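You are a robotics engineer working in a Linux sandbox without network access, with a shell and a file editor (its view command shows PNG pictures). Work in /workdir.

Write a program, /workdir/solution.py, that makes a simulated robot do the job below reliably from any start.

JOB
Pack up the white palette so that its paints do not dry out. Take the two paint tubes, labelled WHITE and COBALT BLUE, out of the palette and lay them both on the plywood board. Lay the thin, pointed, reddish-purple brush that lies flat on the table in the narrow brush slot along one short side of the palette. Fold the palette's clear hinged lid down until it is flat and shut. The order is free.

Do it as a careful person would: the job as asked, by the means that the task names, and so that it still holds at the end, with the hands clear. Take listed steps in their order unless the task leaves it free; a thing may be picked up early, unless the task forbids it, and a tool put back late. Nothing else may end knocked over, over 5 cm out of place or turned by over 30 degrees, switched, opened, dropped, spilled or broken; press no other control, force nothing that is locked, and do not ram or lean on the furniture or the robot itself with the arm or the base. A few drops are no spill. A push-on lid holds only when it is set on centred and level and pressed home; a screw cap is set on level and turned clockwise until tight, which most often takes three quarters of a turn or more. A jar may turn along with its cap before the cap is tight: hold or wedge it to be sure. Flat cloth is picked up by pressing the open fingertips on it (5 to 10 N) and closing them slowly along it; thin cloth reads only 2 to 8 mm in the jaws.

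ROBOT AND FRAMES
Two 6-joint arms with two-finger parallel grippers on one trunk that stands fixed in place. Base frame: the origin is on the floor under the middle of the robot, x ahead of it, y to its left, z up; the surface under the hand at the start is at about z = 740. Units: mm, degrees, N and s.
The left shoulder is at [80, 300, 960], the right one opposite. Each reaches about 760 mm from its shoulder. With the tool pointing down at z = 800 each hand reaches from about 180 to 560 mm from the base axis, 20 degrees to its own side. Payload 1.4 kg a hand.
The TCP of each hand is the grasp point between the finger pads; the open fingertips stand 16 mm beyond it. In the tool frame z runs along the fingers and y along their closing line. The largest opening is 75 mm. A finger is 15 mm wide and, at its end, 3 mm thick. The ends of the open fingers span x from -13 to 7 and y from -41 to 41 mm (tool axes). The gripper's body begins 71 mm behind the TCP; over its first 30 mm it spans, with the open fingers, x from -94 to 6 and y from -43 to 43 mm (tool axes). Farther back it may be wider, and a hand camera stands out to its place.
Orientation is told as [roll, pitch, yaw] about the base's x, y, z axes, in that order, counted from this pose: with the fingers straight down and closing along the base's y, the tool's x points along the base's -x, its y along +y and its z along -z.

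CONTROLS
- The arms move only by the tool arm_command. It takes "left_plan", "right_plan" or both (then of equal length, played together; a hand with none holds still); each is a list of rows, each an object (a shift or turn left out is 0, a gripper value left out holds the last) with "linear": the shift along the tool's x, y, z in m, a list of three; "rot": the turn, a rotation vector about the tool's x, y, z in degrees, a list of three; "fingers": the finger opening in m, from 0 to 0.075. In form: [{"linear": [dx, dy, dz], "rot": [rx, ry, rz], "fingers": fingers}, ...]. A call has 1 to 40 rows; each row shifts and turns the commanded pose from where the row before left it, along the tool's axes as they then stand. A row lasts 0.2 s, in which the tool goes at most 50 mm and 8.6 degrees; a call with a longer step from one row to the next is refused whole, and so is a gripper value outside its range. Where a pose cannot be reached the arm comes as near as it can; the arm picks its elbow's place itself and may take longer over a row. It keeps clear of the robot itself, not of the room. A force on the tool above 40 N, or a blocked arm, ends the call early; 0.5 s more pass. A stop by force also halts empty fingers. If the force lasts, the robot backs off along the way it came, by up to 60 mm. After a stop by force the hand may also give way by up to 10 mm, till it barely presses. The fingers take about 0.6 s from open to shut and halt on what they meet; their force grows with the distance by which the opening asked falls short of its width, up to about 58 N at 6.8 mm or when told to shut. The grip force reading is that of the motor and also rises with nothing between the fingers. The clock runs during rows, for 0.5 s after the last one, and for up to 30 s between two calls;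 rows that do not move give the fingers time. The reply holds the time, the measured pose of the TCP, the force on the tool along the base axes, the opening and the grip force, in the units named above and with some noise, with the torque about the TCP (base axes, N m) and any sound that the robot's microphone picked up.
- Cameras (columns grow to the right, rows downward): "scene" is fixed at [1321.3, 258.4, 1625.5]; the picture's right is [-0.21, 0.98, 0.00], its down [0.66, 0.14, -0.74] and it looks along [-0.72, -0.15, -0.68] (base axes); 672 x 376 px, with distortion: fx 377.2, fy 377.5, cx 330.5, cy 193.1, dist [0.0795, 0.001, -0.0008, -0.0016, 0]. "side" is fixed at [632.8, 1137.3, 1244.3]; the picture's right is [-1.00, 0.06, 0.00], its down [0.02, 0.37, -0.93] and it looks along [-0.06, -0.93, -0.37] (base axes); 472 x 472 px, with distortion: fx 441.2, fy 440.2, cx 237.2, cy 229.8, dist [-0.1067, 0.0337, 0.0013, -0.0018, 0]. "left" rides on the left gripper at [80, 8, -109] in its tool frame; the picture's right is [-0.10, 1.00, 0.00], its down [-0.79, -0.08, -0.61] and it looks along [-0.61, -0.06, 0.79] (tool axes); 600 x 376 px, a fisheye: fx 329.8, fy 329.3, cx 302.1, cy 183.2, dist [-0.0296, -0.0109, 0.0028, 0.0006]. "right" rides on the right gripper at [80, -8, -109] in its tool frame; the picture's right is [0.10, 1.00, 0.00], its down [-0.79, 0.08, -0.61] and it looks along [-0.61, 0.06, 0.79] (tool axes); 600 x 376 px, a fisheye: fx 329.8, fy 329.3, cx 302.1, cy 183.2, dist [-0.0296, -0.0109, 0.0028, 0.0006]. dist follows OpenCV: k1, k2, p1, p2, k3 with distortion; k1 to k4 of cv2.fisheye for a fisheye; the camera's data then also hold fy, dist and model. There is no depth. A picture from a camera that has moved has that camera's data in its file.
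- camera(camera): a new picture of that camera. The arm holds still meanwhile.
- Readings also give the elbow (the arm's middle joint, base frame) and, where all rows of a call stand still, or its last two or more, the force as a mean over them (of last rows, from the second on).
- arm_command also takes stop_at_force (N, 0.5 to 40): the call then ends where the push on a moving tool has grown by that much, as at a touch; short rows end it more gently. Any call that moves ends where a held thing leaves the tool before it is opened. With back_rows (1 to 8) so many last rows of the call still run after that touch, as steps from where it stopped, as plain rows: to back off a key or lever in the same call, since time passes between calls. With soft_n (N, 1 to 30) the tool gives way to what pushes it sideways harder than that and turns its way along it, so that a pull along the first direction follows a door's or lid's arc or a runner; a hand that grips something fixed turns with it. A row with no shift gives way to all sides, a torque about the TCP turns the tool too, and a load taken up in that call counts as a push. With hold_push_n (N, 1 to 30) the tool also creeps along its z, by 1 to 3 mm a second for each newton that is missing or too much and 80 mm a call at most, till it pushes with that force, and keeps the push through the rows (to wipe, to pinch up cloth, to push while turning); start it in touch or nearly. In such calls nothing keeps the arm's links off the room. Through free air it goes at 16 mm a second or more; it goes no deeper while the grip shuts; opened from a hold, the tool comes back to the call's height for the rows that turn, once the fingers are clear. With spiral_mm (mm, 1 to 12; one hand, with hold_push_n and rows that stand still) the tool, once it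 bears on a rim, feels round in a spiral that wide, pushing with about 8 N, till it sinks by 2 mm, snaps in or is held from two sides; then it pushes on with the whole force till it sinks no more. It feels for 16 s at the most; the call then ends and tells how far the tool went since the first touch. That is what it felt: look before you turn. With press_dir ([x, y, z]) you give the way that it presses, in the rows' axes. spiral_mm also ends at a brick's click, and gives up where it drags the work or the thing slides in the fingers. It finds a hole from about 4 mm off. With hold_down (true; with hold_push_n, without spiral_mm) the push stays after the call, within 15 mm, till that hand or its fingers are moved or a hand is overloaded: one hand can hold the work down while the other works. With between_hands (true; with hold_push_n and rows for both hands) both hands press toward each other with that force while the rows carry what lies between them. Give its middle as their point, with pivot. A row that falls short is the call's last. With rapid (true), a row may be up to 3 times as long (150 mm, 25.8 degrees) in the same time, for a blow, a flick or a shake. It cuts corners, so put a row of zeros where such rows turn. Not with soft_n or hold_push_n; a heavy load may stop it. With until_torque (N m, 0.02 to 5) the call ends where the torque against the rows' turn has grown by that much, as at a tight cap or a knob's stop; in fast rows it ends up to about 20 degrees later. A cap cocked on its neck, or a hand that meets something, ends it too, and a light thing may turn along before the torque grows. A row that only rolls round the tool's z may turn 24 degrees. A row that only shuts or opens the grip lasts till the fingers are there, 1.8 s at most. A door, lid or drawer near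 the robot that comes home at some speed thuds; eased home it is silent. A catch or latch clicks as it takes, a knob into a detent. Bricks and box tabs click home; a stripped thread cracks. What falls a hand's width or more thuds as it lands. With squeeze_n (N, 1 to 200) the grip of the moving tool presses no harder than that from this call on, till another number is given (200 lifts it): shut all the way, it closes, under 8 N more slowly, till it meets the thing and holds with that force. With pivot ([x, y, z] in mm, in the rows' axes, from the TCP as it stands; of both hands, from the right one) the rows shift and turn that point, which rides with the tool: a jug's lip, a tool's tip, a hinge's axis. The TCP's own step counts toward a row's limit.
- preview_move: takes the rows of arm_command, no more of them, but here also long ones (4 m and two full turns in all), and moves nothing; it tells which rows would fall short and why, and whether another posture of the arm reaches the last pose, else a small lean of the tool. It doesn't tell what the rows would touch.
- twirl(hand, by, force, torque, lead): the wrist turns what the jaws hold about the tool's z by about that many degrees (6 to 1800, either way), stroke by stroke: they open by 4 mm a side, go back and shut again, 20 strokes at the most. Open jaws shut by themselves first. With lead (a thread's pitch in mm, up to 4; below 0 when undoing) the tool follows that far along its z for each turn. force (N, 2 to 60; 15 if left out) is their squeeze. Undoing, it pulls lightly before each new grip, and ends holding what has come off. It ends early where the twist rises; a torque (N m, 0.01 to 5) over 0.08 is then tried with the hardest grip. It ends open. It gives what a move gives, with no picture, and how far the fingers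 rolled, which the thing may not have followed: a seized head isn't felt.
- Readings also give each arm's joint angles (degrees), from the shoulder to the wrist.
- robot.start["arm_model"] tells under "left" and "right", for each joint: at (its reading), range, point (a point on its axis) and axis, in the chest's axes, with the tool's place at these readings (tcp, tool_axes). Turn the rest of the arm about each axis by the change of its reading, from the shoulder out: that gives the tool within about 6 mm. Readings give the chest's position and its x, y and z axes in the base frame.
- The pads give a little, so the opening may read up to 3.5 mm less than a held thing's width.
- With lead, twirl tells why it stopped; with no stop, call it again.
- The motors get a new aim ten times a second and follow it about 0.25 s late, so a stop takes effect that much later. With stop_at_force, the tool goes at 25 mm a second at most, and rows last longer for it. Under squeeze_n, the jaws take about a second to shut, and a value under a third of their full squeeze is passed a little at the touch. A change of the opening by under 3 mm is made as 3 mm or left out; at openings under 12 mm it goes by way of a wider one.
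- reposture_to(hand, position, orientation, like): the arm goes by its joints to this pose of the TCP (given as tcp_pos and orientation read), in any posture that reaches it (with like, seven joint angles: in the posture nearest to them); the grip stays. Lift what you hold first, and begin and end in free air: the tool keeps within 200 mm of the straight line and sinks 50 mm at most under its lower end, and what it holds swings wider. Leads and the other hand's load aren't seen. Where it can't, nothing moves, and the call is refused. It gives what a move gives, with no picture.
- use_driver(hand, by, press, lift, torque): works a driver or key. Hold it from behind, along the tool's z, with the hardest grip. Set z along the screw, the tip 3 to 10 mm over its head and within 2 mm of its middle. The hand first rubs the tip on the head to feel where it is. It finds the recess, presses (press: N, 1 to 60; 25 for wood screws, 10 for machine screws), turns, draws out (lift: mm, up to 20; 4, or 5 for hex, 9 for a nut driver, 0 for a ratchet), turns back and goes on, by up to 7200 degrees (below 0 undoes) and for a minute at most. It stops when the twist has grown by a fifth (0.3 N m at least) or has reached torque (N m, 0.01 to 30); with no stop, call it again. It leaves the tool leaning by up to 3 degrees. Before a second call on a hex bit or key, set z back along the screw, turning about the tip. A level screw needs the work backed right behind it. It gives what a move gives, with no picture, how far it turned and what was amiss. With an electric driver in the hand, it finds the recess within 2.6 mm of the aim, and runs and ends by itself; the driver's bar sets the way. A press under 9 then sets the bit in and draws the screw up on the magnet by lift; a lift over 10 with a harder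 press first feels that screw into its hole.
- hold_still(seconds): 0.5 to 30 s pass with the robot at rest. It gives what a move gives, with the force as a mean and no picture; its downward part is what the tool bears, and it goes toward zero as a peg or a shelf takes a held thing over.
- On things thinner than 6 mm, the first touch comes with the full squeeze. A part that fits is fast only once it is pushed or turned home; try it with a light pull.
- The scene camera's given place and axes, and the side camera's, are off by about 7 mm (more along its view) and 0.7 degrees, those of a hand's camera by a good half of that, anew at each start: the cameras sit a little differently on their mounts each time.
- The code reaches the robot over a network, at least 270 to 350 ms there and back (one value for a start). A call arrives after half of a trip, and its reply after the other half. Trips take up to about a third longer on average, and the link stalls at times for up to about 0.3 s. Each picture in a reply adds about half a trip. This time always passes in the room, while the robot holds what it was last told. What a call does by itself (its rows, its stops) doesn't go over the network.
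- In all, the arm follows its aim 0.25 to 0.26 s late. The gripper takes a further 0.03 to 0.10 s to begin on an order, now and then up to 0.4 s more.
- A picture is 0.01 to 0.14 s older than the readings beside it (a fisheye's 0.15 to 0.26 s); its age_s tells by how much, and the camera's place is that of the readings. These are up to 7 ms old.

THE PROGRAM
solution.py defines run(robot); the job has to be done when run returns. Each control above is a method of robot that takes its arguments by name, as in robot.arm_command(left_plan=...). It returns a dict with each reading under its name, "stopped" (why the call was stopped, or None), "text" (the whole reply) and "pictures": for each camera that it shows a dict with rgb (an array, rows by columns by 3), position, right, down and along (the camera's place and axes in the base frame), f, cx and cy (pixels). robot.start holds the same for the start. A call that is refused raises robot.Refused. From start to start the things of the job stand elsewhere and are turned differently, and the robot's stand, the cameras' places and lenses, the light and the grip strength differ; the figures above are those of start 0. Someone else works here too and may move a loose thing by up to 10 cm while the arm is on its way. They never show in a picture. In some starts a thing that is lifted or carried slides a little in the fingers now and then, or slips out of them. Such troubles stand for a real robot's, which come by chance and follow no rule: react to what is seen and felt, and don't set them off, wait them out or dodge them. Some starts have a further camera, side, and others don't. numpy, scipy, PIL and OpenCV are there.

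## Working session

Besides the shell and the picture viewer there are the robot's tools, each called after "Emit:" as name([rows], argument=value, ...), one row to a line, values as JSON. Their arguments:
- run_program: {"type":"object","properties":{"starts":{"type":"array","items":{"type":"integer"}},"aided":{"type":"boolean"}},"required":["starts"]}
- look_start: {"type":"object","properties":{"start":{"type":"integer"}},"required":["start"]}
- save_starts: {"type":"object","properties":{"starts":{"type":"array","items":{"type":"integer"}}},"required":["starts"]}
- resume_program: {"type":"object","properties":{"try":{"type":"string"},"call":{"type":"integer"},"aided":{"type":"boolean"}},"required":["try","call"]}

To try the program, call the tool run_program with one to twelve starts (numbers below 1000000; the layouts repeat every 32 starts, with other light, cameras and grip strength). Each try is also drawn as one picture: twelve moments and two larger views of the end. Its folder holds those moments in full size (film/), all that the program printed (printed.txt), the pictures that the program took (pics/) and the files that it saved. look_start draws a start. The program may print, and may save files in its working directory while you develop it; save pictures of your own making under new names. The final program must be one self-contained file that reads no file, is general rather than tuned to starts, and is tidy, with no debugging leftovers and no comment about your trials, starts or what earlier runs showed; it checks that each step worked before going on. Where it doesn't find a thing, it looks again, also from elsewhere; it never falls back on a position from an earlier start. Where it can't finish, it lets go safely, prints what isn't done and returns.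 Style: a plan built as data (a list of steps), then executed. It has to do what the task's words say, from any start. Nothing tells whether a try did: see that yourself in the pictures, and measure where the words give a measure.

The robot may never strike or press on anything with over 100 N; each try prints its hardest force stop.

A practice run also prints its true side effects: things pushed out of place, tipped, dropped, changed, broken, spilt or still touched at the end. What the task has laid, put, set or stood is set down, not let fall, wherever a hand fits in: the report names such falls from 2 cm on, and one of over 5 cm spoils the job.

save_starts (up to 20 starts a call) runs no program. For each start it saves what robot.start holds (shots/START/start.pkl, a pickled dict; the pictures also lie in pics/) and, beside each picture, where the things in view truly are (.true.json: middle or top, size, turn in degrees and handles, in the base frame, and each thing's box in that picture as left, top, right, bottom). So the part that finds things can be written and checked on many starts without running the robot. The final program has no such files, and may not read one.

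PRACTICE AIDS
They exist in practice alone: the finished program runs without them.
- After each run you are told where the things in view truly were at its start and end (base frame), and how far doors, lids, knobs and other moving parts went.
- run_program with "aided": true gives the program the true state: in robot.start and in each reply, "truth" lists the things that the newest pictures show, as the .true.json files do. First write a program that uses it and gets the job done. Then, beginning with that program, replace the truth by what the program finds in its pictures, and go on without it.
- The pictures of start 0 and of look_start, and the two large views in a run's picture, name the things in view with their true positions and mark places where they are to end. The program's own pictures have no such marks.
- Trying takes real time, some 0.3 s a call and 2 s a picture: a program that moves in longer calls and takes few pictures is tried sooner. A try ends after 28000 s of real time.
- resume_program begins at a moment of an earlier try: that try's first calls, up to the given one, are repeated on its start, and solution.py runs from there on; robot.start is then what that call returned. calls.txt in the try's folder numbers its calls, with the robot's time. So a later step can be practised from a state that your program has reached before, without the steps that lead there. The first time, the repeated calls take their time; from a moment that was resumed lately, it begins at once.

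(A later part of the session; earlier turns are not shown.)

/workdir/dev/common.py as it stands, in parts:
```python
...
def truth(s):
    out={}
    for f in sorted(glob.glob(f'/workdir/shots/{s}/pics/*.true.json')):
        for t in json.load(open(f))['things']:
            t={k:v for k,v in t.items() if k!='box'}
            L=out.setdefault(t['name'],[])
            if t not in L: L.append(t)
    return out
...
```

```bash
cd /workdir; ls -la . dev runs; cat dev/p1_geo.py
```

```text
.:
total 64
drwxr-xr-x  7 agent agent  4096 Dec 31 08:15 .
drwxr-xr-x 22 root  root   4096 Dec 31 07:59 ..
drwxr-xr-x  2 agent agent  4096 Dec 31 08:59 dev
drwxr-xr-x  2 agent agent  4096 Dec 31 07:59 pics
drwxr-xr-x 11 agent agent  4096 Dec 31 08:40 runs
drwxr-xr-x 42 agent agent  4096 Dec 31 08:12 shots
-rw-r--r--  1 agent agent 33723 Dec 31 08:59 solution.py
drwxr-xr-x  3 agent agent  4096 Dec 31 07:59 start0

dev:
total 4400
drwxr-xr-x 2 agent agent    4096 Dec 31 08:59 .
drwxr-xr-x 7 agent agent    4096 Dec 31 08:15 ..
-rw-r--r-- 1 agent agent     973 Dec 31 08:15 common.py
-rw-r--r-- 1 agent agent     906 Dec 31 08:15 e1.py
-rw-r--r-- 1 agent agent    1201 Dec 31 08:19 e2.py
-rw-r--r-- 1 agent agent    1561 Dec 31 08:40 e3.py
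-rw-r--r-- 1 agent agent    1047 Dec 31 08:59 e4.py
-rw-r--r-- 1 agent agent    5081 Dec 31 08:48 fit0.py
-rw-r--r-- 1 agent agent 3212904 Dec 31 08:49 fits.pkl
-rw-r--r-- 1 agent agent    3281 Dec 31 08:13 geo.py
-rw-r--r-- 1 agent agent    1105 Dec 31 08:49 kfit.py
-rw-r--r-- 1 agent agent    1128 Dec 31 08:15 mv0.py
-rw-r--r-- 1 agent agent    1738 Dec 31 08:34 mv1.py
-rw-r--r-- 1 agent agent     739 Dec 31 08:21 ov.py
-rw-r--r-- 1 agent agent   11183 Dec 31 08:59 p1_geo.py
-rw-r--r-- 1 agent agent   14792 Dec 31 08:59 p2_world.py
-rw-r--r-- 1 agent agent    6273 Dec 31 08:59 p4_arm.py
-rw-r--r-- 1 agent agent     428 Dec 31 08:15 rec.py
-rw-r--r-- 1 agent agent 1151469 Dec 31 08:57 sc.png
-rw-r--r-- 1 agent agent   32248 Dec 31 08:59 sol.py
-rw-r--r-- 1 agent agent     773 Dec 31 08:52 t1.py

runs:
total 44
drwxr-xr-x 11 agent agent 4096 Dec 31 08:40 .
drwxr-xr-x  7 agent agent 4096 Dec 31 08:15 ..
drwxr-xr-x  4 agent agent 4096 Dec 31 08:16 003_start4
drwxr-xr-x  4 agent agent 4096 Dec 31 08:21 004_start1
drwxr-xr-x  4 agent agent 4096 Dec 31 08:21 004_start18
drwxr-xr-x  4 agent agent 4096 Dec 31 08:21 004_start2
drwxr-xr-x  4 agent agent 4096 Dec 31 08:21 004_start29
drwxr-xr-x  4 agent agent 4096 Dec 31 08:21 004_start7
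drwxr-xr-x  4 agent agent 4096 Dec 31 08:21 004_start8
drwxr-xr-x  4 agent agent 4096 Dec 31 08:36 005_start1
drwxr-xr-x  4 agent agent 4096 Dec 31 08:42 006_start1
"""Pack up the palette: brush into its slot, both tubes onto the board, lid eased down and latched.

Lengths are in mm and angles in degrees. Poses are 4 x 4 matrices in the base frame. The edges of
the palette and the board serve as landmarks: every picture of them corrects what the arms read.
"""
import itertools
from dataclasses import dataclass, replace

import cv2
import numpy as np
from scipy.optimize import minimize
from scipy.spatial.transform import Rotation

TABLE = 740.0
WORK_AREA = (180, 900, -420, 800)  # least and greatest x, then y

# The palette's frame lies on the table under its middle, with the slot at -x and the hinge at -y.
PALETTE_HALF = np.array([156.0, 107.0])
PALETTE_FLOOR = 5.0
RIM_HEIGHT, RIM_RADIUS, RIM_INSET, FOOT_INSET = 31.7, 2.3, 1.2, 1.8
DIVIDER_X, DIVIDER_HEIGHT = (-118.3, -113.7), 29.4
SLOT_X, SLOT_HALF = -135.0, np.array([16.0, 102.0])
BLUE_PAINT = np.array([[-68, -48, 10], [-55, -48, 10], [-38, -57, 10], [-25, -57, 10]], float)
WARM_PAINT = np.array([[-73, 73, 10], [-38, 72, 10], [0, 66, 10], [45, 60, 10], [45, 80, 10]], float)
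HINGE = np.array([0.0, -113.0, 13.0])
LID_OPEN, LID_TOP = 109.0, 31.0  # the open angle; the plate's height over the hinge when shut
BOARD_HALF, BOARD_HEIGHT = np.array([150.0, 210.0]), 6.0

# One finger in the tool frame, with y counted outward from its pad.
FINGER = np.array([[7, 0, 17], [7, 4, 17], [-12, 0, 17], [-12, 4, 17], [7, 9, -5], [7, 26, -48],
                   [8, 26, -62], [8, 0, -62], [-62, 0, -60], [-62, 20, -60]], float)
FINGER_CORNER = np.array([6.0, 1.2, 16.0])
FINGERS_DOWN = np.diag([-1.0, 1.0, -1.0])
JOINTS = [0, 1, 3, 4, 5, 6]
HANDS = ("left", "right")


class Setback(Exception):
    """A step did not work; it may be tried again."""


# ---------------------------------------------------------------- geometry

def turn(vector):
    return cv2.Rodrigues(np.radians(np.asarray(vector, float)))[0]


def turn_of(matrix):
    return Rotation.from_matrix(matrix[:3, :3]).as_rotvec(degrees=True)


def pose(axes, origin):
    matrix = np.eye(4)
    matrix[:3, :3], matrix[:3, 3] = axes[:3, :3], origin
    return matrix


def inverse(frame):
    return pose(frame[:3, :3].T, -frame[:3, :3].T @ frame[:3, 3])


def carry(frame, points):
    return np.asarray(points, float) @ frame[:3, :3].T + frame[:3, 3]


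def shifted(frame, shift):
    return pose(frame, frame[:3, 3] + shift)


def at_height(frame, z):
    return pose(frame, [frame[0, 3], frame[1, 3], z])


def flat_pose(x, y, heading, z=TABLE):
    return pose(turn([0, 0, heading]), [x, y, z])


def heading_of(vector):
    return np.degrees(np.arctan2(vector[1], vector[0]))


def wrapped(angle):
    return (angle + 180.0) % 360.0 - 180.0


def tool_pose(point, heading=0.0, lean=0.0, roll=0.0, at=(0, 0, 0)):
    """The pose that has the tool's point `at` on `point`, with the fingers leaning toward `heading`."""
    axes = turn([0, 0, heading]) @ turn([roll, 0, 0]) @ turn([0, -lean, 0]) @ FINGERS_DOWN
    return pose(axes, np.asarray(point, float) - axes @ at)


def read_pose(reply, hand):
    axes = Rotation.from_euler("xyz", reply[hand + "_orientation"], degrees=True).as_matrix()
    return pose(axes @ FINGERS_DOWN, reply[hand + "_tcp_pos"])


def outside(frame, half, points):
    """How far points lie outside a rectangle, seen from above (below 0 within it)."""
    return (np.abs(carry(inverse(frame), points)[..., :2]) - half).max(-1)


def sides(half, spacing, corner):
    """For each side of a rectangle: points on it, its direction and its outward normal."""
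    for axis, sign in itertools.product((0, 1), (1, -1)):
        normal = sign * np.eye(3)[axis]
        along = np.cross([0, 0, 1], normal)
        reach = half[1 - axis] - corner
        steps = np.linspace(-reach, reach, int(2 * reach / spacing) + 1)
        yield steps[:, None] * along + normal * half[axis], along, normal


class Chain:
    """The kinematics of one arm."""

    def __init__(self, start, hand):
        model = start["arm_model"][hand]
        chest = pose(np.array(start["chest axes"]).T, start["chest position"])
        self.home = np.array(model["at"])[JOINTS]
        self.low, self.high = np.array(model["range"])[JOINTS].T
        self.points = carry(chest, np.array(model["point"])[JOINTS])
        self.axes = np.array(model["axis"])[JOINTS] @ chest[:3, :3].T
        tool_axes = Rotation.from_matrix(np.array(model["tool_axes"]).T).as_matrix()
        self.tool = chest @ pose(tool_axes, model["tcp"])

    def links(self, angles):
        frame, points, axes = np.eye(4), [], []
        for point, axis, angle in zip(self.points, self.axes, angles - self.home):
            points.append(carry(frame, point))
            axes.append(frame[:3, :3] @ axis)
            rotation = turn(axis * angle)
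            frame = frame @ pose(rotation, point - rotation @ point)
        return frame @ self.tool, np.array(points), np.array(axes)

    def forward(self, angles):
        return self.links(angles)[0]

    def solve(self, goal, angles=None, offsets=0.0, margin=(2, 2, 8, 1.5, 2, 2)):
        """Joint angles that keep `margin` from their ends, and by how much they miss the goal."""
        angles = self.home if angles is None else angles
        miss = np.inf
        for _ in range(60):
            frame, points, axes = self.links(angles + offsets)
            error = np.r_[goal[:3, 3] - frame[:3, 3], 200 * np.radians(turn_of(goal @ inverse(frame)))]
            before, miss = miss, np.linalg.norm(error)
            if miss < 0.03 or abs(before - miss) < 0.002 * miss:
                break
            jacobian = np.r_[np.cross(axes, frame[:3, 3] - points).T, 200 * axes.T]
            damping = (10 + 20 * min(miss, 30)) * np.eye(6)
            step = np.degrees(np.linalg.solve(jacobian.T @ jacobian + damping, jacobian.T @ error))
            step *= min(1.0, 20 / np.abs(step).max())
            angles = np.clip(angles + step, self.low + margin, self.high - margin)
        return angles, miss


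# ---------------------------------------------------------------- pictures

def sample(image, pixels):
    flat = np.asarray(pixels, np.float32).reshape(-1, pixels.shape[-2], 2)
    values = cv2.remap(image, flat, None, cv2.INTER_LINEAR, borderMode=cv2.BORDER_CONSTANT)
    return values.reshape(pixels.shape[:-1] + image.shape[2:])


def ramp(value, low, high):
    return np.clip((value - low) / (high - low), 0, 1).astype(np.float32)


class View:
    """A picture with its lens, the camera's pose and the pixels that the hand leaves free."""

    def __init__(self, picture, hand=None):
        self.hand = hand
        self.rgb = cv2.GaussianBlur(np.asarray(picture["rgb"], np.float32), (0, 0), 0.7)
        self.grey = self.rgb.mean(2)
        self.free = np.ones(self.grey.shape, np.float32)
        self.focal = np.array([picture["f"], picture.get("fy", picture["f"])])
        self.centre = np.array([picture["cx"], picture["cy"]])
        self.dist = np.array(picture.get("dist", np.zeros(5)), float)
        self.fisheye = picture.get("model") == "fisheye"
        axes = np.array([picture["right"], picture["down"], picture["along"]], float).T
        self.pose = pose(Rotation.from_matrix(axes).as_matrix(), picture["position"])
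        self.seen = {}

    def project(self, points, camera=None):
        x, y, z = np.moveaxis(carry(inverse(self.pose if camera is None else camera), points), -1, 0)
        k = self.dist
        if self.fisheye:
            radius = np.hypot(x, y) + 1e-9
            angle = np.minimum(np.arctan2(radius, z), 1.6)
            scale = angle * np.polyval([k[3], k[2], k[1], k[0], 1], angle ** 2) / radius
            u, v = x * scale, y * scale
        else:
            depth = np.maximum(z, np.hypot(x, y) / 2 + 1e-9)
            x, y = x / depth, y / depth
            square = x * x + y * y
            scale = np.polyval([k[4], k[1], k[0], 1], square)
            u = x * scale + 2 * k[2] * x * y + k[3] * (square + 2 * x * x)
            v = y * scale + 2 * k[3] * x * y + k[2] * (square + 2 * y * y)
        return np.stack([u, v], -1) * self.focal + self.centre

    def read(self, image, points):
        return sample(image, self.project(points))

    def hide_hand(self, mount, gap):
        hidden = np.zeros(self.grey.shape, np.uint8)
        for side in (-1, 1):
            finger = (FINGER + [0, gap / 2, 0]) * [1, side, 1]
            cv2.fillConvexPoly(hidden, cv2.convexHull(self.project(finger, mount).astype(np.int32)), 1)
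        half = max(45, gap / 2 + 26)
        body = [[8, y, -60] for y in np.linspace(-half, half, 9)] + [[8, half, -110], [8, -half, -110]]
        cv2.fillPoly(hidden, [self.project(body, mount).astype(np.int32)], 1)
        self.free = 1 - cv2.dilate(hidden, np.ones((9, 9), np.uint8)).astype(np.float32)

    def table_colour(self):
        """The colour of the bare table, which tells the picture's brightness and cast."""
        x, y = np.meshgrid(np.arange(380, 720, 8), np.arange(-300, 400, 8))
        points = np.stack([x, y, np.full(x.shape, TABLE)], -1)
        colours = self.read(self.rgb, points)[self.read(self.free, points) > 0.99]
        if len(colours) < 100:
            colours = self.rgb[::8, ::8].reshape(-1, 3)
        grey = colours.mean(1)
        colours = colours[grey <= 1.7 * np.percentile(grey, 15)]
        tint = np.ptp(colours, axis=1) / (colours.mean(1) + 1)
        return np.maximum(np.median(colours[tint <= np.percentile(tint, 70)], axis=0), 8)


def sweep(view, images, probes, area, headings, cell):
    """Score a pattern at each place and heading on the table; yield the peaks, best first.

    A probe is (image name, points in the pattern's frame, weight); a peak is (score, x, y, heading).
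    """
    pad = int(max(np.hypot(*points[:, :2].T).max() for _, points, _ in probes) / cell) + 2
    xs = np.arange(area[0] - pad * cell, area[1] + pad * cell, cell)
    ys = np.arange(area[2] - pad * cell, area[3] + pad * cell, cell)
    x, y = np.meshgrid(xs, ys, indexing="ij")
    rows, columns = len(xs) - 2 * pad, len(ys) - 2 * pad
    layers = {}
    for z in {z for _, points, _ in probes for z in points[:, 2]}:
        pixels = view.project(np.stack([x, y, np.full(x.shape, TABLE + z)], -1))
        layers.update({(name, z): sample(image * view.free, pixels) for name, image in images.items()})
    scores = np.zeros((len(headings), rows, columns), np.float32)
    for score, heading in zip(scores, headings):
        for name, points, weight in probes:
            cells = np.rint(points @ turn([0, 0, heading]).T / cell).astype(int) + pad
            for (i, j, _), z in zip(cells, points[:, 2]):
                score += layers[name, z][i:i + rows, j:j + columns] * np.float32(weight / len(points))
    near = int(14 / cell) + 1
    while True:
        k, i, j = np.unravel_index(scores.argmax(), scores.shape)
        yield scores[k, i, j], xs[i + pad], ys[j + pad], headings[k]
        alike = np.abs(wrapped(np.asarray(headings) - headings[k])) < 30
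        scores[alike, max(0, i - near):i + near, max(0, j - near):j + near] = -np.inf


def around(frame, reach):
    x, y = frame[:2, 3]
    return x - reach, x + reach, y - reach, y + reach
```

```bash
cd /workdir; cat dev/p2_world.py
```

```text
# ---------------------------------------------------------------- landmarks and calibration

LANDMARKS = ("palette", "board")
OUTLINE, FOOT, DETAIL = range(3)


def palette_edges(eye):
    """Edges seen from `eye`: points, direction, the way from bright to dark, and the kind."""
    for points, along, normal in sides(PALETTE_HALF, 7, 16):
        rim = points - RIM_INSET * normal + [0, 0, RIM_HEIGHT]
        across = np.cross(along, eye - rim[0])
        across /= np.linalg.norm(across)
        wall_shows = (eye - points[0]) @ normal > 0.1 * eye[2]
        yield rim + RIM_RADIUS * across, along, across, DETAIL if wall_shows else OUTLINE
        yield rim - RIM_RADIUS * across, along, -across, DETAIL
        if wall_shows:
            yield points - FOOT_INSET * normal, along, normal, FOOT
    for x, sign in zip(DIVIDER_X, (-1, 1)):
        points = np.linspace([x, -84, DIVIDER_HEIGHT], [x, 84, DIVIDER_HEIGHT], 25)
        yield points, [0, 1, 0], [sign, 0, 0], DETAIL


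def board_edges():
    for points, along, normal in sides(BOARD_HALF, 10, 8):
        yield points + [0, 0, BOARD_HEIGHT], along, normal, OUTLINE


def border(half, grow, z):
    return np.concatenate([points + grow * normal + [0, 0, z] for points, _, normal in sides(half, 24, 10)])


def spot_landmark(view, name, area):
    """The likeliest place of the palette or the board: (score, x, y, heading)."""
    colour = view.rgb / view.table_colour()
    warmth = (colour[..., 0] - colour[..., 2]) / (colour[..., 0] + 0.1)
    bright = ramp(colour.mean(2), 1.4, 2.1)
    if name == "board":
        image = bright * ramp(warmth, 0.05, 0.18) - 0.4
        probes = [("wood", border(BOARD_HALF, -10, BOARD_HEIGHT), 0.7),
                  ("wood", border(BOARD_HALF / 2, 0, BOARD_HEIGHT), 0.3),
                  ("wood", border(BOARD_HALF, 12, BOARD_HEIGHT), -1)]
        return next(sweep(view, {"wood": image}, probes, area, np.arange(0, 180, 4), 6))
    pale = bright * ramp(np.ptp(colour, axis=2) / (colour.max(2) + 0.1), 0.3, 0.18) - 0.4
    coolness = (colour[..., 2] - colour[..., 0]) / (colour[..., 2] + 0.5)
    images = {"pale": pale, "warm": bright * ramp(warmth, 0.25, 0.5), "blue": ramp(coolness, 0.1, 0.4)}
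    probes = [("pale", border(PALETTE_HALF, -4, RIM_HEIGHT), 1),
              ("pale", border(PALETTE_HALF, 8, RIM_HEIGHT), -0.6),
              ("pale", border(PALETTE_HALF, 8, 0), -0.6),
              ("pale", np.r_[BLUE_PAINT, WARM_PAINT], -0.4),
              ("blue", BLUE_PAINT, 0.3), ("warm", WARM_PAINT, 0.2)]
    return next(sweep(view, images, probes, area, np.arange(-60, 61, 4), 4))


def landmark_pose(name, place):
    """A place is x, y, heading and the tilt about a long foot edge, as when a thing lies under it."""
    foot = np.array([0, -(PALETTE_HALF if name == "palette" else BOARD_HALF)[1], 0])
    tilt = turn([place[3], 0, 0])
    return flat_pose(*place[:3]) @ pose(tilt, foot - tilt @ foot)


class EdgeFit:
    """Fits the landmarks' edges to a picture.

    `change` holds the camera's turn and shift and the change of each landmark's place; `prior` is
    its covariance before the fit and `spread` after it. `seen` tells for each landmark how many
    outline points were in view and which share of them lay on an edge.
    """

    def __init__(self, view, places, prior, change, reach):
        self.view, self.places, self.change = view, places, change.copy()
        self.image = view.grey / view.table_colour().mean()
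        stiffness = np.linalg.inv(prior)
        for radius in [r for r in (36, 24, 14, 8, 5, 3, 3) if r <= reach]:
            self.lay_out()
            pixels, normals, offsets, found, visible = self.search(radius)
            scale = max(0.7, radius / 4)
            slopes = np.stack([((self.pixels(self.change + step) - pixels) * normals).sum(1) * 100
                               for step in 0.01 * np.eye(14)], 1)
            for _ in range(6):
                errors = ((self.pixels(self.change) - pixels) * normals).sum(1) - offsets
                weights = found / (1 + (errors / scale) ** 2) / (2 * scale) ** 2
                information = slopes.T @ (slopes * weights[:, None]) + stiffness
                self.change -= np.linalg.solve(information, slopes.T @ (weights * errors) + stiffness @ self.change)
        self.spread = np.linalg.inv(information)
        hits = found & (np.abs(errors) < 1.5)
        self.score = hits.sum() - 0.3 * (visible & ~hits).sum() - self.change @ stiffness @ self.change
        self.seen = {}
        for index, name in enumerate(LANDMARKS):
            outline = visible & (self.owner == index) & (self.kind != DETAIL)
            self.seen[name] = outline.sum(), hits[outline].sum() / max(1, outline.sum())

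    def camera(self, change):
        return pose(turn(change[:3]) @ self.view.pose[:3, :3], self.view.pose[:3, 3] + change[3:6])

    def frames(self, change):
        return [landmark_pose(*item) for item in zip(LANDMARKS, self.places + change[6:].reshape(2, 4))]

    def lay_out(self):
        eye = carry(inverse(self.frames(self.change)[0]), self.camera(self.change)[:3, 3])
        edges = [(*edge, 0) for edge in palette_edges(eye)] + [(*edge, 1) for edge in board_edges()]
        points, *traits = zip(*edges)
        self.points = np.concatenate(points)
        counts = [len(part) for part in points]
        self.along, self.across, self.kind, self.owner = (np.repeat(trait, counts, 0) for trait in traits)

    def pixels(self, change, offset=0.0):
        points = self.points + offset
        placed = [carry(frame, points[self.owner == i]) for i, frame in enumerate(self.frames(change))]
        return self.view.project(np.concatenate(placed), self.camera(change))

    def search(self, radius):
        """Look across each edge for the steepest fall from bright to dark."""
        pixels = self.pixels(self.change)
        normals = (self.pixels(self.change, self.along) - pixels)[:, ::-1] * [-1, 1]
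        normals *= np.sign(((self.pixels(self.change, self.across) - pixels) * normals).sum(1))[:, None]
        normals /= np.linalg.norm(normals, axis=1)[:, None] + 1e-9
        steps = np.arange(-radius - 1.5, radius + 1.6, 0.5)
        lines = pixels[:, None] + steps[:, None] * normals[:, None]
        profile, free = sample(self.image, lines), sample(self.view.free, lines) > 0.99
        on_table = (self.kind == FOOT) | ((self.kind == OUTLINE) & (radius > 3))
        profile = np.where(on_table[:, None], np.clip(profile, 0.9, 1.8), profile)
        fall = (profile[:, :-4] - profile[:, 4:]) * (free[:, :-4] & free[:, 4:])
        best = np.argmax(fall[:, 1:-1] * (1 - 0.3 * (steps[3:-3] / radius) ** 2), 1) + 1
        before, peak, after = (fall[np.arange(len(best)), best + i] for i in (-1, 0, 1))
        visible = free[:, len(steps) // 2 - 4] & free[:, len(steps) // 2 + 4]
        found = visible & (peak >= np.maximum(before, after)) & (np.minimum(before, after) > 0)
        found &= np.where(self.kind == DETAIL, (peak > 0.08) & (radius <= 5), peak > 0.14)
        offsets = steps[best + 2] + 0.25 * (before - after) / np.minimum(before - 2 * peak + after, -1e-6)
        return pixels, normals, np.where(found, offsets, 0), found, visible

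    def doubtful(self):
        return [name for name, (count, share) in self.seen.items() if count >= 20 and share < 0.7]


class World:
    """A Kalman filter over the landmarks' places and the errors of both arms.

    An arm's errors are six joint offsets, a shift of its base, a shift of its tool, and a turn and
    a shift of its camera on the mount.
    """

    PLACE = {"palette": slice(0, 4), "board": slice(4, 8)}
    ERRORS = {"left": slice(8, 26), "right": slice(26, 44)}
    ARM_DOUBT = [0.7, 0.5, 1.0, 2.5, 2.5, 2.5, 8, 8, 3, 5, 5, 3, 0.5, 0.5, 0.5, 4, 3, 4]

    def __init__(self, start):
        self.chains = {hand: Chain(start, hand) for hand in HANDS}
        self.mounts = {hand: inverse(read_pose(start, hand)) @ View(start["pictures"][hand]).pose
                       for hand in HANDS}
        self.state = np.zeros(44)
        self.spread = np.diag(np.square([30, 30, 4, 0.5, 30, 30, 4, 0.01] + 2 * self.ARM_DOUBT))
        self.random = np.random.default_rng(0)
        for hand, chain in self.chains.items():
            # Whatever the single errors are, together they leave the TCP within some millimetres.
            slopes = self.slopes(lambda state: self.true_pose(hand, chain.home, state)[:3, 3])
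            self.observe(slopes, np.zeros(3), 5.0)

    def frame(self, name):
        return landmark_pose(name, self.state[self.PLACE[name]])

    def true_pose(self, hand, angles, state=None):
        errors = (self.state if state is None else state)[self.ERRORS[hand]]
        frame = self.chains[hand].forward(angles + errors[:6])
        return shifted(frame, errors[6:9] + frame[:3, :3] @ errors[9:12])

    def angles_for(self, hand, goal, near=None, **margin):
        """The joint readings at which the tool truly stands at `goal`, and the miss."""
        errors, chain = self.state[self.ERRORS[hand]], self.chains[hand]
        goal = shifted(goal, -errors[6:9] - goal[:3, :3] @ errors[9:12])
        return chain.solve(goal, near, offsets=errors[:6], **margin)

    def mount(self, hand, state=None):
        errors, mount = (self.state if state is None else state)[self.ERRORS[hand]], self.mounts[hand]
        return pose(turn(errors[12:15]) @ mount[:3, :3], mount[:3, 3] + errors[15:18])

    def slopes(self, function):
        value = function(self.state)
        return np.stack([(function(self.state + step) - value) * 100 for step in 0.01 * np.eye(44)], 1)

    def observe(self, slopes, surprise, noise):
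        expected = slopes @ self.spread @ slopes.T + noise ** 2 * np.eye(len(surprise))
        gain = self.spread @ slopes.T @ np.linalg.inv(expected)
        self.state += gain @ surprise
        self.spread -= gain @ expected @ gain.T

    def loosen(self, name, shift, angle, tilt=0.0):
        """Allow for a landmark having moved."""
        part = self.PLACE[name]
        self.spread[part, part] += np.diag(np.square([shift, shift, angle, tilt]))

    def level_palette(self):
        self.state[3] = self.spread[3, :] = self.spread[:, 3] = 0
        self.loosen("palette", 5, 2, 0.01)

    def register(self, view, angles=None, gap=None):
        """Find where the camera truly stood for this view, and learn from that."""
        hand = view.hand

        def camera(state):
            return self.true_pose(hand, angles, state) @ self.mount(hand, state) if hand else view.pose

        def local(state):
            frame = camera(state)
            return np.r_[turn_of(frame @ inverse(view.pose)), frame[:3, 3], state[:8]]

        if hand:
            view.pose = camera(self.state)
            view.hide_hand(self.mount(hand), gap)
        for name in LANDMARKS:
            self.loosen(name, 0.6, 0.12)
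        slopes = self.slopes(local)
        wobble = [0.3] * 3 + [1.0] * 3 if hand else [0.7] * 3 + [9.0] * 3
        prior = slopes @ self.spread @ slopes.T + np.diag(np.square(wobble + [0] * 8))
        fit, moved = self.best_fit(view, prior)
        view.seen = fit.seen
        if not any(count * share >= 18 and share >= 0.45 for count, share in fit.seen.values()):
            return
        self.spread[:8, :8] += moved[6:, 6:]
        gain = self.spread @ slopes.T @ np.linalg.inv(prior + moved)
        self.state += gain @ fit.change
        self.spread -= gain @ (prior + moved - fit.spread) @ gain.T
        view.pose = fit.camera(fit.change)

    def best_fit(self, view, prior):
        """The best fit, and what had to be added to the prior for a landmark that was moved."""
        places, still = self.state[:8].reshape(2, 4).copy(), np.zeros((14, 14))
        starts = [(np.zeros(14), 8), (np.zeros(14), 36)]
        if view.hand and np.trace(prior[:3, :3]) > 2:
            starts += [(change, 24) for change in self.random.multivariate_normal(np.zeros(14), prior, 24)]
        best = None
        for change, reach in starts:
            fit = EdgeFit(view, places, prior, change, reach)
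            if best is None or fit.score > best.score:
                best = fit
            if not best.doubtful():
                return best, still
        result = best, still
        for name in best.doubtful():
            index = LANDMARKS.index(name)
            part = slice(6 + 4 * index, 9 + 4 * index)
            moved, jump = still.copy(), np.zeros(14)
            moved[part, part] = np.diag(np.square([60, 60, 20]))
            jump[part] = np.array(spot_landmark(view, name, around(self.frame(name), 140))[1:]) - places[index, :3]
            jump[part.stop - 1] = wrapped(2 * jump[part.stop - 1]) / 2
            for change, reach in ((np.zeros(14), 36), (jump, 14)):
                fit = EdgeFit(view, places, prior + moved, change, reach)
                if fit.score > result[0].score + 15 and fit.seen[name][1] >= 0.6:
                    result = fit, moved
        return result

    def learn_fingertips(self, view, gap):
        """Place the camera on its mount by the open fingertips, seen against a bright ground."""
        corners = (FINGER_CORNER + [0, gap / 2, 0]) * [[1, -1, 1], [1, 1, 1]]

        def expected(state):
            return view.project(corners, self.mount(view.hand, state)).ravel()

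        found = [fingertip_pixel(view, pixel) for pixel in expected(self.state).reshape(2, 2)]
        if any(pixel is None for pixel in found):
            return False
        surprise = np.ravel(found) - expected(self.state)
        if abs(surprise[1] - surprise[3]) > 6:
            return False
        self.observe(self.slopes(expected), surprise, 0.6)
        return True


def fingertip_pixel(view, near):
    """The top of the dark wedge that rises into a window round `near`; None if there is none."""
    left, top = np.rint(near).astype(int) - 32
    window = view.rgb[top:top + 72, left:left + 64].max(2)
    window = cv2.resize(window, None, fx=4, fy=4, interpolation=cv2.INTER_LINEAR)
    finger, ground = np.percentile(window[-40:], 15), np.percentile(window[:160], 60)
    if ground < 1.8 * finger + 10:
        return None
    _, labels = cv2.connectedComponents((window < 0.58 * finger + 0.42 * ground).astype(np.uint8))
    if not labels[-1].any():
        return None
    wedge = labels == np.bincount(labels[-1][labels[-1] > 0]).argmax()
    widths = wedge.sum(1) / 4
    tip = np.argmax(widths >= 2)
    if not 8 < tip < len(widths) - 64 or not 8 < widths[tip + 32] < 19 or widths[tip + 12] > 12:
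        return None
    if (np.maximum.accumulate(widths) - widths)[tip:tip + 64].max() > 1:
        return None
    column = np.nonzero(wedge[tip:tip + 8])[1].mean()
    return np.array([left, top]) + (np.array([column, tip]) + 0.5) / 4 - 0.5
```

```bash
cd /workdir; cat dev/p4_arm.py; cat dev/e4.py; cat dev/rec.py; cat dev/common.py; cat dev/ov.py
```

```text
# ---------------------------------------------------------------- arms

class Arm:
    """Moves one hand to true poses. `aim` is the pose last commanded, as the robot reckons it."""

    def __init__(self, robot, world, hand):
        self.robot, self.world, self.hand = robot, world, hand
        self.chain = world.chains[hand]
        self.reply = robot.start
        self.aim = read_pose(robot.start, hand)
        self.sounds = []

    @property
    def gap(self):
        return self.reply[self.hand + "_finger_gap"]

    @property
    def push(self):
        """How hard the hand bears down."""
        return self.reply.get(self.hand + "_mean force", self.reply[self.hand + "_force"])[2]

    def angles_at(self, frame):
        near = np.array(self.reply[self.hand + "_joint angles"])[JOINTS]
        return self.chain.solve(frame, near, margin=-1)[0]

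    def where(self):
        return self.world.true_pose(self.hand, self.angles_at(read_pose(self.reply, self.hand)))

    def heading_for(self):
        return self.world.true_pose(self.hand, self.angles_at(self.aim))

    def reaches(self, goal, elbow=20):
        return self.world.angles_for(self.hand, goal, margin=(5, 5, elbow, 4, 6, 6))[1] < 0.5

    def look(self):
        view = View(self.robot.camera(camera=self.hand)["pictures"][self.hand], self.hand)
        angles = self.angles_at(view.pose @ inverse(self.world.mounts[self.hand]))
        self.world.register(view, angles, self.gap)
        return view

    def send(self, rows, **options):
        self.reply = self.robot.arm_command(**{self.hand + "_plan": rows}, **options)
        self.sounds += [line for line in self.reply["text"].splitlines() if line.startswith("heard")]
        return self.reply["stopped"] or ("out of reach" if "out of reach" in self.reply["text"] else None)

    def play(self, aims, rest=1):
        rows = []
        for aim in aims:
            step = inverse(self.aim) @ aim
            rows.append({"linear": (step[:3, 3] / 1000).tolist(), "rot": turn_of(step).tolist()})
            self.aim = aim
        rows += [{"linear": [0, 0, 0]}] * rest
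        for first in range(0, len(rows), 40):
            trouble = self.send(rows[first:first + 40])
            if trouble:
                self.send([{"linear": [0, 0, 0]}])
                self.aim = read_pose(self.reply, self.hand)
                raise Setback(f"the {self.hand} arm stopped: {trouble}")

    def fingers(self, gap, rest=2, **options):
        self.send([{"fingers": float(np.clip(gap, 0, 75)) / 1000}] + [{"linear": [0, 0, 0]}] * rest, **options)

    def follow(self, aims, speed, rest=1):
        """Run through the aims at `speed` mm a second, starting and ending softly."""
        aims = [self.aim] + aims
        turns = [turn_of(inverse(a) @ b) for a, b in zip(aims, aims[1:])]
        shifts = np.diff([aim[:3, 3] for aim in aims], axis=0)
        rows = np.maximum(np.linalg.norm(shifts, axis=1) / (0.2 * speed), np.linalg.norm(turns, axis=1) / 7)
        clock = np.r_[0, np.cumsum(rows + 1e-6)]
        count = int(clock[-1]) + (3 if clock[-1] > 1 else 1)
        pace = np.minimum(3, np.minimum(np.arange(count) + 1, count - np.arange(count)))
        path = []
        for place in np.interp(np.cumsum(pace) / pace.sum() * clock[-1], clock, np.arange(len(aims))):
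            i = min(int(place), len(turns) - 1)
            path.append(pose(aims[i][:3, :3] @ turn(turns[i] * (place - i)), aims[i][:3, 3] + shifts[i] * (place - i)))
        self.play(path, rest)

    def glide(self, *goals, speed=60, rest=1):
        """Go along straight lines through the goals."""
        angles, start, aims = self.angles_at(self.aim), self.heading_for(), []
        for goal in goals:
            shift, rotation = goal[:3, 3] - start[:3, 3], turn_of(inverse(start) @ goal)
            count = int(max(np.linalg.norm(shift) / 30, np.linalg.norm(rotation) / 10)) + 1
            for part in np.arange(1, count + 1) / count:
                frame = pose(start[:3, :3] @ turn(rotation * part), start[:3, 3] + shift * part)
                angles, miss = self.world.angles_for(self.hand, frame, angles)
                if miss > 15:
                    raise Setback(f"the way is out of the {self.hand} arm's reach")
                aims.append(self.chain.forward(angles))
            start = goal
        self.follow(aims, speed, rest)

    def travel(self, goal, clear=TABLE + 85, speed=170):
        """Rise to the height `clear`, swing by the joints to above the goal, and come down on it."""
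        here = self.heading_for()
        first = self.world.angles_for(self.hand, at_height(here, max(here[2, 3], clear)), self.angles_at(self.aim))[0]
        last, miss = self.world.angles_for(self.hand, goal)
        if miss > 15:
            raise Setback(f"the place is out of the {self.hand} arm's reach")
        above = self.world.angles_for(self.hand, at_height(goal, max(goal[2, 3], clear)), last)[0]
        aims = []
        for angles in np.linspace(first, above, int(np.abs(above - first).max() / 5) + 2):
            frame = self.world.true_pose(self.hand, angles)
            if frame[2, 3] < clear - 1:
                angles = self.world.angles_for(self.hand, at_height(frame, clear), angles)[0]
            aims.append(self.chain.forward(angles))
        self.follow(aims + [self.chain.forward(last)], speed)

    def settle(self, goal, tolerance=1.0, tries=5):
        """Work off what the soft joints leave of a move, without bearing down on anything."""
        for attempt in range(tries + 1):
            error = goal[:3, 3] - self.where()[:3, 3]
            step = error.copy()
            if step[2] < 0 and (self.push > 5 or self.heading_for()[2, 3] < self.where()[2, 3] - 22):
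                step[2] = 0
            if attempt == tries or (np.hypot(*step[:2]) < tolerance and abs(step[2]) < 1.5 * tolerance):
                return error
            self.glide(shifted(self.heading_for(), np.clip(0.9 * step, -8, 8)))

    def approach(self, goal, speed=40, **settling):
        """A straight move that keeps the lead which the aim has over the tool."""
        lead = self.heading_for()[:3, 3] - self.where()[:3, 3]
        self.glide(shifted(goal, lead), speed=speed)
        return self.settle(goal, **settling)


def run(robot):
    np.set_printoptions(suppress=True,precision=1,linewidth=150)
    robot=Rec(robot)
    W=World(robot.start); L=Arm(robot,W,'left'); R=Arm(robot,W,'right')
    views=[View(p) for c,p in robot.start['pictures'].items() if c not in HANDS]
    for n in LANDMARKS: W.state[W.PLACE[n]][:3]=max(spot_landmark(v,n,WORK_AREA) for v in views)[1:]
    for v in views: W.register(v)
    here=R.where(); P=W.frame('palette')
    inside=carry(inverse(P),here[:3,3])[1]>-195
    R.glide(shifted(here,[0,30 if inside else -15,15]))
    R.travel(tool_pose([300,P[1,3]-330,1030],0,20),clear=1030)
    b=W.frame('board')[:3,3]
    L.travel(tool_pose(b+[-100,0,100],0,10)); v=L.look(); print(W.learn_fingertips(v,L.gap),W.state[23:26])
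    for p,y,l,f in (([-130,170,190],-10,10,75),([-110,50,170],-20,22,75),([-65,45,95],-18,26,42),([-40,40,60],-18,30,42),([-45,0,60],-20,36,42)):
        if abs(L.gap-f)>3: L.fingers(f)
        L.travel(tool_pose(carry(W.frame('palette'),p),y,l)); v=L.look()
    print(W.state[:8],v.seen['palette'][1].round(2))
import pickle
class Rec:
    """records every call for offline study"""
    def __init__(s,robot):
        s.r=robot; s.start=robot.start; s.Refused=robot.Refused; s.f=open('log.pkl','wb'); pickle.dump(('start',{},robot.start),s.f); s.n=0
    def __getattr__(s,name):
        fn=getattr(s.r,name)
        def call(**k):
            out=fn(**k); s.n+=1; pickle.dump((name,k,out),s.f); s.f.flush(); return out
        return call
import pickle, json, glob, numpy as np, cv2, os
def load(s):
    return pickle.load(open(f'/workdir/shots/{s}/start.pkl','rb'))
def truth(s):
    out={}
    for f in sorted(glob.glob(f'/workdir/shots/{s}/pics/*.true.json')):
        for t in json.load(open(f))['things']:
            t={k:v for k,v in t.items() if k!='box'}
            L=out.setdefault(t['name'],[])
            if t not in L: L.append(t)
    return out
def save(name,rgb): cv2.imwrite(name,cv2.cvtColor(np.ascontiguousarray(rgb),cv2.COLOR_RGB2BGR))
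def sheet(ims,cols):
    h=max(i.shape[0] for i in ims); w=max(i.shape[1] for i in ims)
    rows=(len(ims)+cols-1)//cols
    S=np.zeros((rows*h,cols*w,3),np.uint8)
    for k,i in enumerate(ims):
        S[k//cols*h:k//cols*h+i.shape[0],k%cols*w:k%cols*w+i.shape[1]]=i
    return S
def readlog(d):
    L=[]
    with open(d+'/log.pkl','rb') as f:
        while True:
            try: L.append(pickle.load(f))
            except EOFError: break
    return L
from common import *; from geo import *
def rect(c,yaw,a,b,z,n=30):
    C=np.array([[-a,-b],[a,-b],[a,b],[-a,b],[-a,-b]])/2
    P=np.concatenate([np.linspace(C[i],C[i+1],n) for i in range(4)])
    return np.c_[P,np.zeros(len(P))]@rz(yaw).T+[c[0],c[1],z]
def line(im,uv,col,k=1):
    cv2.polylines(im,[np.clip(((uv+.5)*k-.5)*16,-1e6,1e6).astype(np.int32)],False,col,1,cv2.LINE_AA,4)
def big(im,k): return cv2.resize(im,None,fx=k,fy=k,interpolation=cv2.INTER_CUBIC)
def shots(d):
    L=readlog(d); out=[]; last=L[0][2]
    for n,k,o in L:
        if n=='camera':
            h=k['camera']; p=dict(o['pictures'][h]); p['cam']=h; p['read']=last; p['truth']=o.get('truth'); out.append(p)
        elif 'time' in o: last=o
    return L[0][2],out
```

```bash
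cd /workdir; cat dev/e3.py; cat dev/t1.py; cat dev/mv1.py; python -c "
import sys; sys.path.insert(0,'dev')
from common import *
print(json.dumps(truth(0),indent=0).replace('\n',''))"
```

```text
def run(robot):
    np.set_printoptions(suppress=True)
    robot=Rec(robot)
    L=Arm1(robot,'left');R=Arm1(robot,'right')
    T={t['name']:t for t in robot.start['truth']}; pv=np.array(T['palette lid']['pivot'])
    def at(a,u,n,x=-100): return pv+rx(a)@[x,u,n]
    def tell(A):
        T={t['name']:t for t in robot.camera(camera='scene')['truth']}; print('lid',T['palette lid']['now'],T['palette']['centre'],A.last[A.h+'_tcp_pos'],A.last[A.h+'_force'],A.last['stopped'],[l for l in A.last['text'].split('\n') if not l.startswith(('left_','right_','chest','time','left j','right j'))])
    def rest(a,u=208,n=None):
        if n is None: n=np.interp(a,[0,60],[2,24])
        G=tool([0,0,0],15,0,-62); G[:3,3]=at(a,u,n,-60)-apply(G,[-3,0,16]); return G
    R.joint(tool(at(109,195,80),0,15,25),fingers=0,wait=2)
    L.joint(rest(58),fingers=0)
    for a in (109,100,90,80,70,62):
        R.line(tool(at(a,195,42),0,15,max(0,a-85)),step=8)
    tell(R)
    for a in (50,40,30,20,12,7):
        L.line(rest(a),step=8,wait=1); tell(L)
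        if a==50: R.line(tool(at(55,195,42),0,15)); R.line(tool(at(80,215,60),0,15))
    robot.camera(camera='left');robot.camera(camera='right')
    L.line(rest(6,222),step=4); tell(L)
    L.line(rest(4,245),step=4); tell(L)
    L.line(rest(12,260),step=10)
    L.joint(tool(at(0,212,90,-10),-30,15)); robot.camera(camera='left');robot.camera(camera='right')
    for n in (60,50,40,30,20,0,-20,90):
        L.line(tool(at(0,212,n,-10),-30,15),step=5,wait=2); tell(L)
    robot.camera(camera='left');robot.camera(camera='right')
from common import *; from sol import *; import time
np.set_printoptions(precision=1,suppress=True,linewidth=170)
M=[]
for s in range(40):
    st=load(s); T=truth(s); a=T['palette'][0]; b=T['plywood drawing board'][0]
    tr=np.array([a['centre'][:2]+[a['yaw']-90],b['centre'][:2]+[b['yaw']]])
    out=[]
    for c in ('scene','side'):
        v=View(st['pictures'][c])
        for i,n in enumerate(LANDMARKS):
            r=spot_landmark(v,n,WORK_AREA); e=np.array(r[1:])-tr[i]; out.append(f'{r[0]:.2f}/{np.hypot(*e[:2]):.0f}/{wrapped(2*e[2])/2:.0f}')
    W=World(st); ok=W.learn_fingertips(View(st['pictures']['left'],'left'),st['left_finger_gap'])
    if ok: M.append(W.state[23:26])
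    print(s,*out,W.state[23:26] if ok else '')
print(np.mean(M,0),np.std(M,0),len(M))
class Arm1:
    verbose=False
    def __init__(s,robot,h):
        s.r=robot;s.h=h;s.K=Kin(robot.start,h) if 'arm_model' in robot.start else None;s.cmd=read_pose(robot.start,h);s.last=robot.start;s.q=np.array(robot.start[h+'_joint angles'])[s.K.k]
    def play(s,Ts,fingers=None,wait=0,**k):
        rows=[];T=s.cmd
        for G in Ts:
            D=inv(T)@G; rows.append({'linear':(D[:3,3]/1000).tolist(),'rot':np.degrees(logr(D[:3,:3])).tolist()});T=G
        rows+=[{'linear':[0,0,0]} for _ in range(wait)]
        if fingers is not None: rows[0]['fingers']=fingers/1000
        for i in range(0,len(rows),40):
            s.last=s.r.arm_command(**{s.h+'_plan':rows[i:i+40]},**k)
        s.cmd=T; M=read_pose(s.last,s.h); s.q=s.K.ik(T,s.q)[0]
        if s.verbose: print(s.h[0],T[:3,3].round(),"e",(M[:3,3]-T[:3,3]).round(1),"F",s.last[s.h+"_force"],s.last[s.h+"_finger_gap"],s.last["stopped"] or "",[(a,b) for a,b in s.last.items() if "reach" in a or "sound" in a or "hear" in a] or "")
        return s.last
    def joint(s,G,step=35,**k):
        q,e=s.K.ik(G,s.q)
        if e>.5 or q[2]<10 or abs(q[3])>86: print('skip',G[:3,3],q.round(),e); return None
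        for n in range(1,80):
            Ts=[s.K.fk(s.q+(q-s.q)*i/n) for i in range(n+1)]
            D=[inv(a)@b for a,b in zip(Ts,Ts[1:])]
            if max(np.linalg.norm(d[:3,3]) for d in D)<step and max(np.linalg.norm(logr(d[:3,:3])) for d in D)<.13: break
        return s.play(Ts[1:],**k)
    def line(s,G,step=10,**k):
        T=s.cmd;w=logr(T[:3,:3].T@G[:3,:3]); d=G[:3,3]-T[:3,3]
        n=max(1,int(np.ceil(max(np.linalg.norm(d)/step,np.degrees(np.linalg.norm(w))/6))))
        return s.play([pose(T[:3,:3]@rotv(w*i/n),T[:3,3]+d*i/n) for i in range(1,n+1)],**k)
{"round brush": [{"name": "round brush","centre": [481.0,74.0,744.0],"size": [191.0,9.0,8.0],"yaw": 3.0,"tilt": 60,"foot_top_z": [736.0,751.0]}],"palette brush slot": [{"name": "palette brush slot","top": [415.0,-130.0,745.0],"size": [204.0,32.0],"yaw": 90.0}],"paint tube": [{"name": "paint tube","centre": [522.0,-151.0,753.0],"size": [39.0,26.0,112.0],"yaw": -106.0,"tilt": 82,"foot_top_z": [733.0,774.0]},{"name": "paint tube","centre": [528.0,-106.0,756.0],"size": [39.0,26.0,112.0],"yaw": -102.0,"tilt": 79,"foot_top_z": [733.0,779.0]}],"plywood drawing board": [{"name": "plywood drawing board","centre": [607.0,344.0,743.0],"size": [300.0,420.0,6.0],"yaw": -164.0,"tilt": 0,"foot_top_z": [740.0,746.0]}],"palette lid": [{"name": "palette lid","centre": [550.0,-311.0,853.0],"handles": [[550.0,-345.0,965.0]],"moves": "turns","axis": [1.0,0.0,0.0],"pivot": [550.0,-243.0,753.0],"now": 109.0,"shut_open": [0.0,109.0]}],"tube cap": [{"name": "tube cap","centre": [469.0,-136.0,761.0],"size": [18.0,18.0,12.0],"yaw": -106.0,"tilt": 82,"foot_top_z": [751.0,770.0]},{"name": "tube cap","centre": [475.0,-94.0,766.0],"size": [18.0,18.0,12.0],"yaw": -102.0,"tilt": 79,"foot_top_z": [756.0,776.0]}],"palette": [{"name": "palette","centre":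 [550.0,-130.0,756.0],"size": [214.0,312.0,33.0],"yaw": 90.0,"tilt": 0,"foot_top_z": [740.0,773.0]}]}
```

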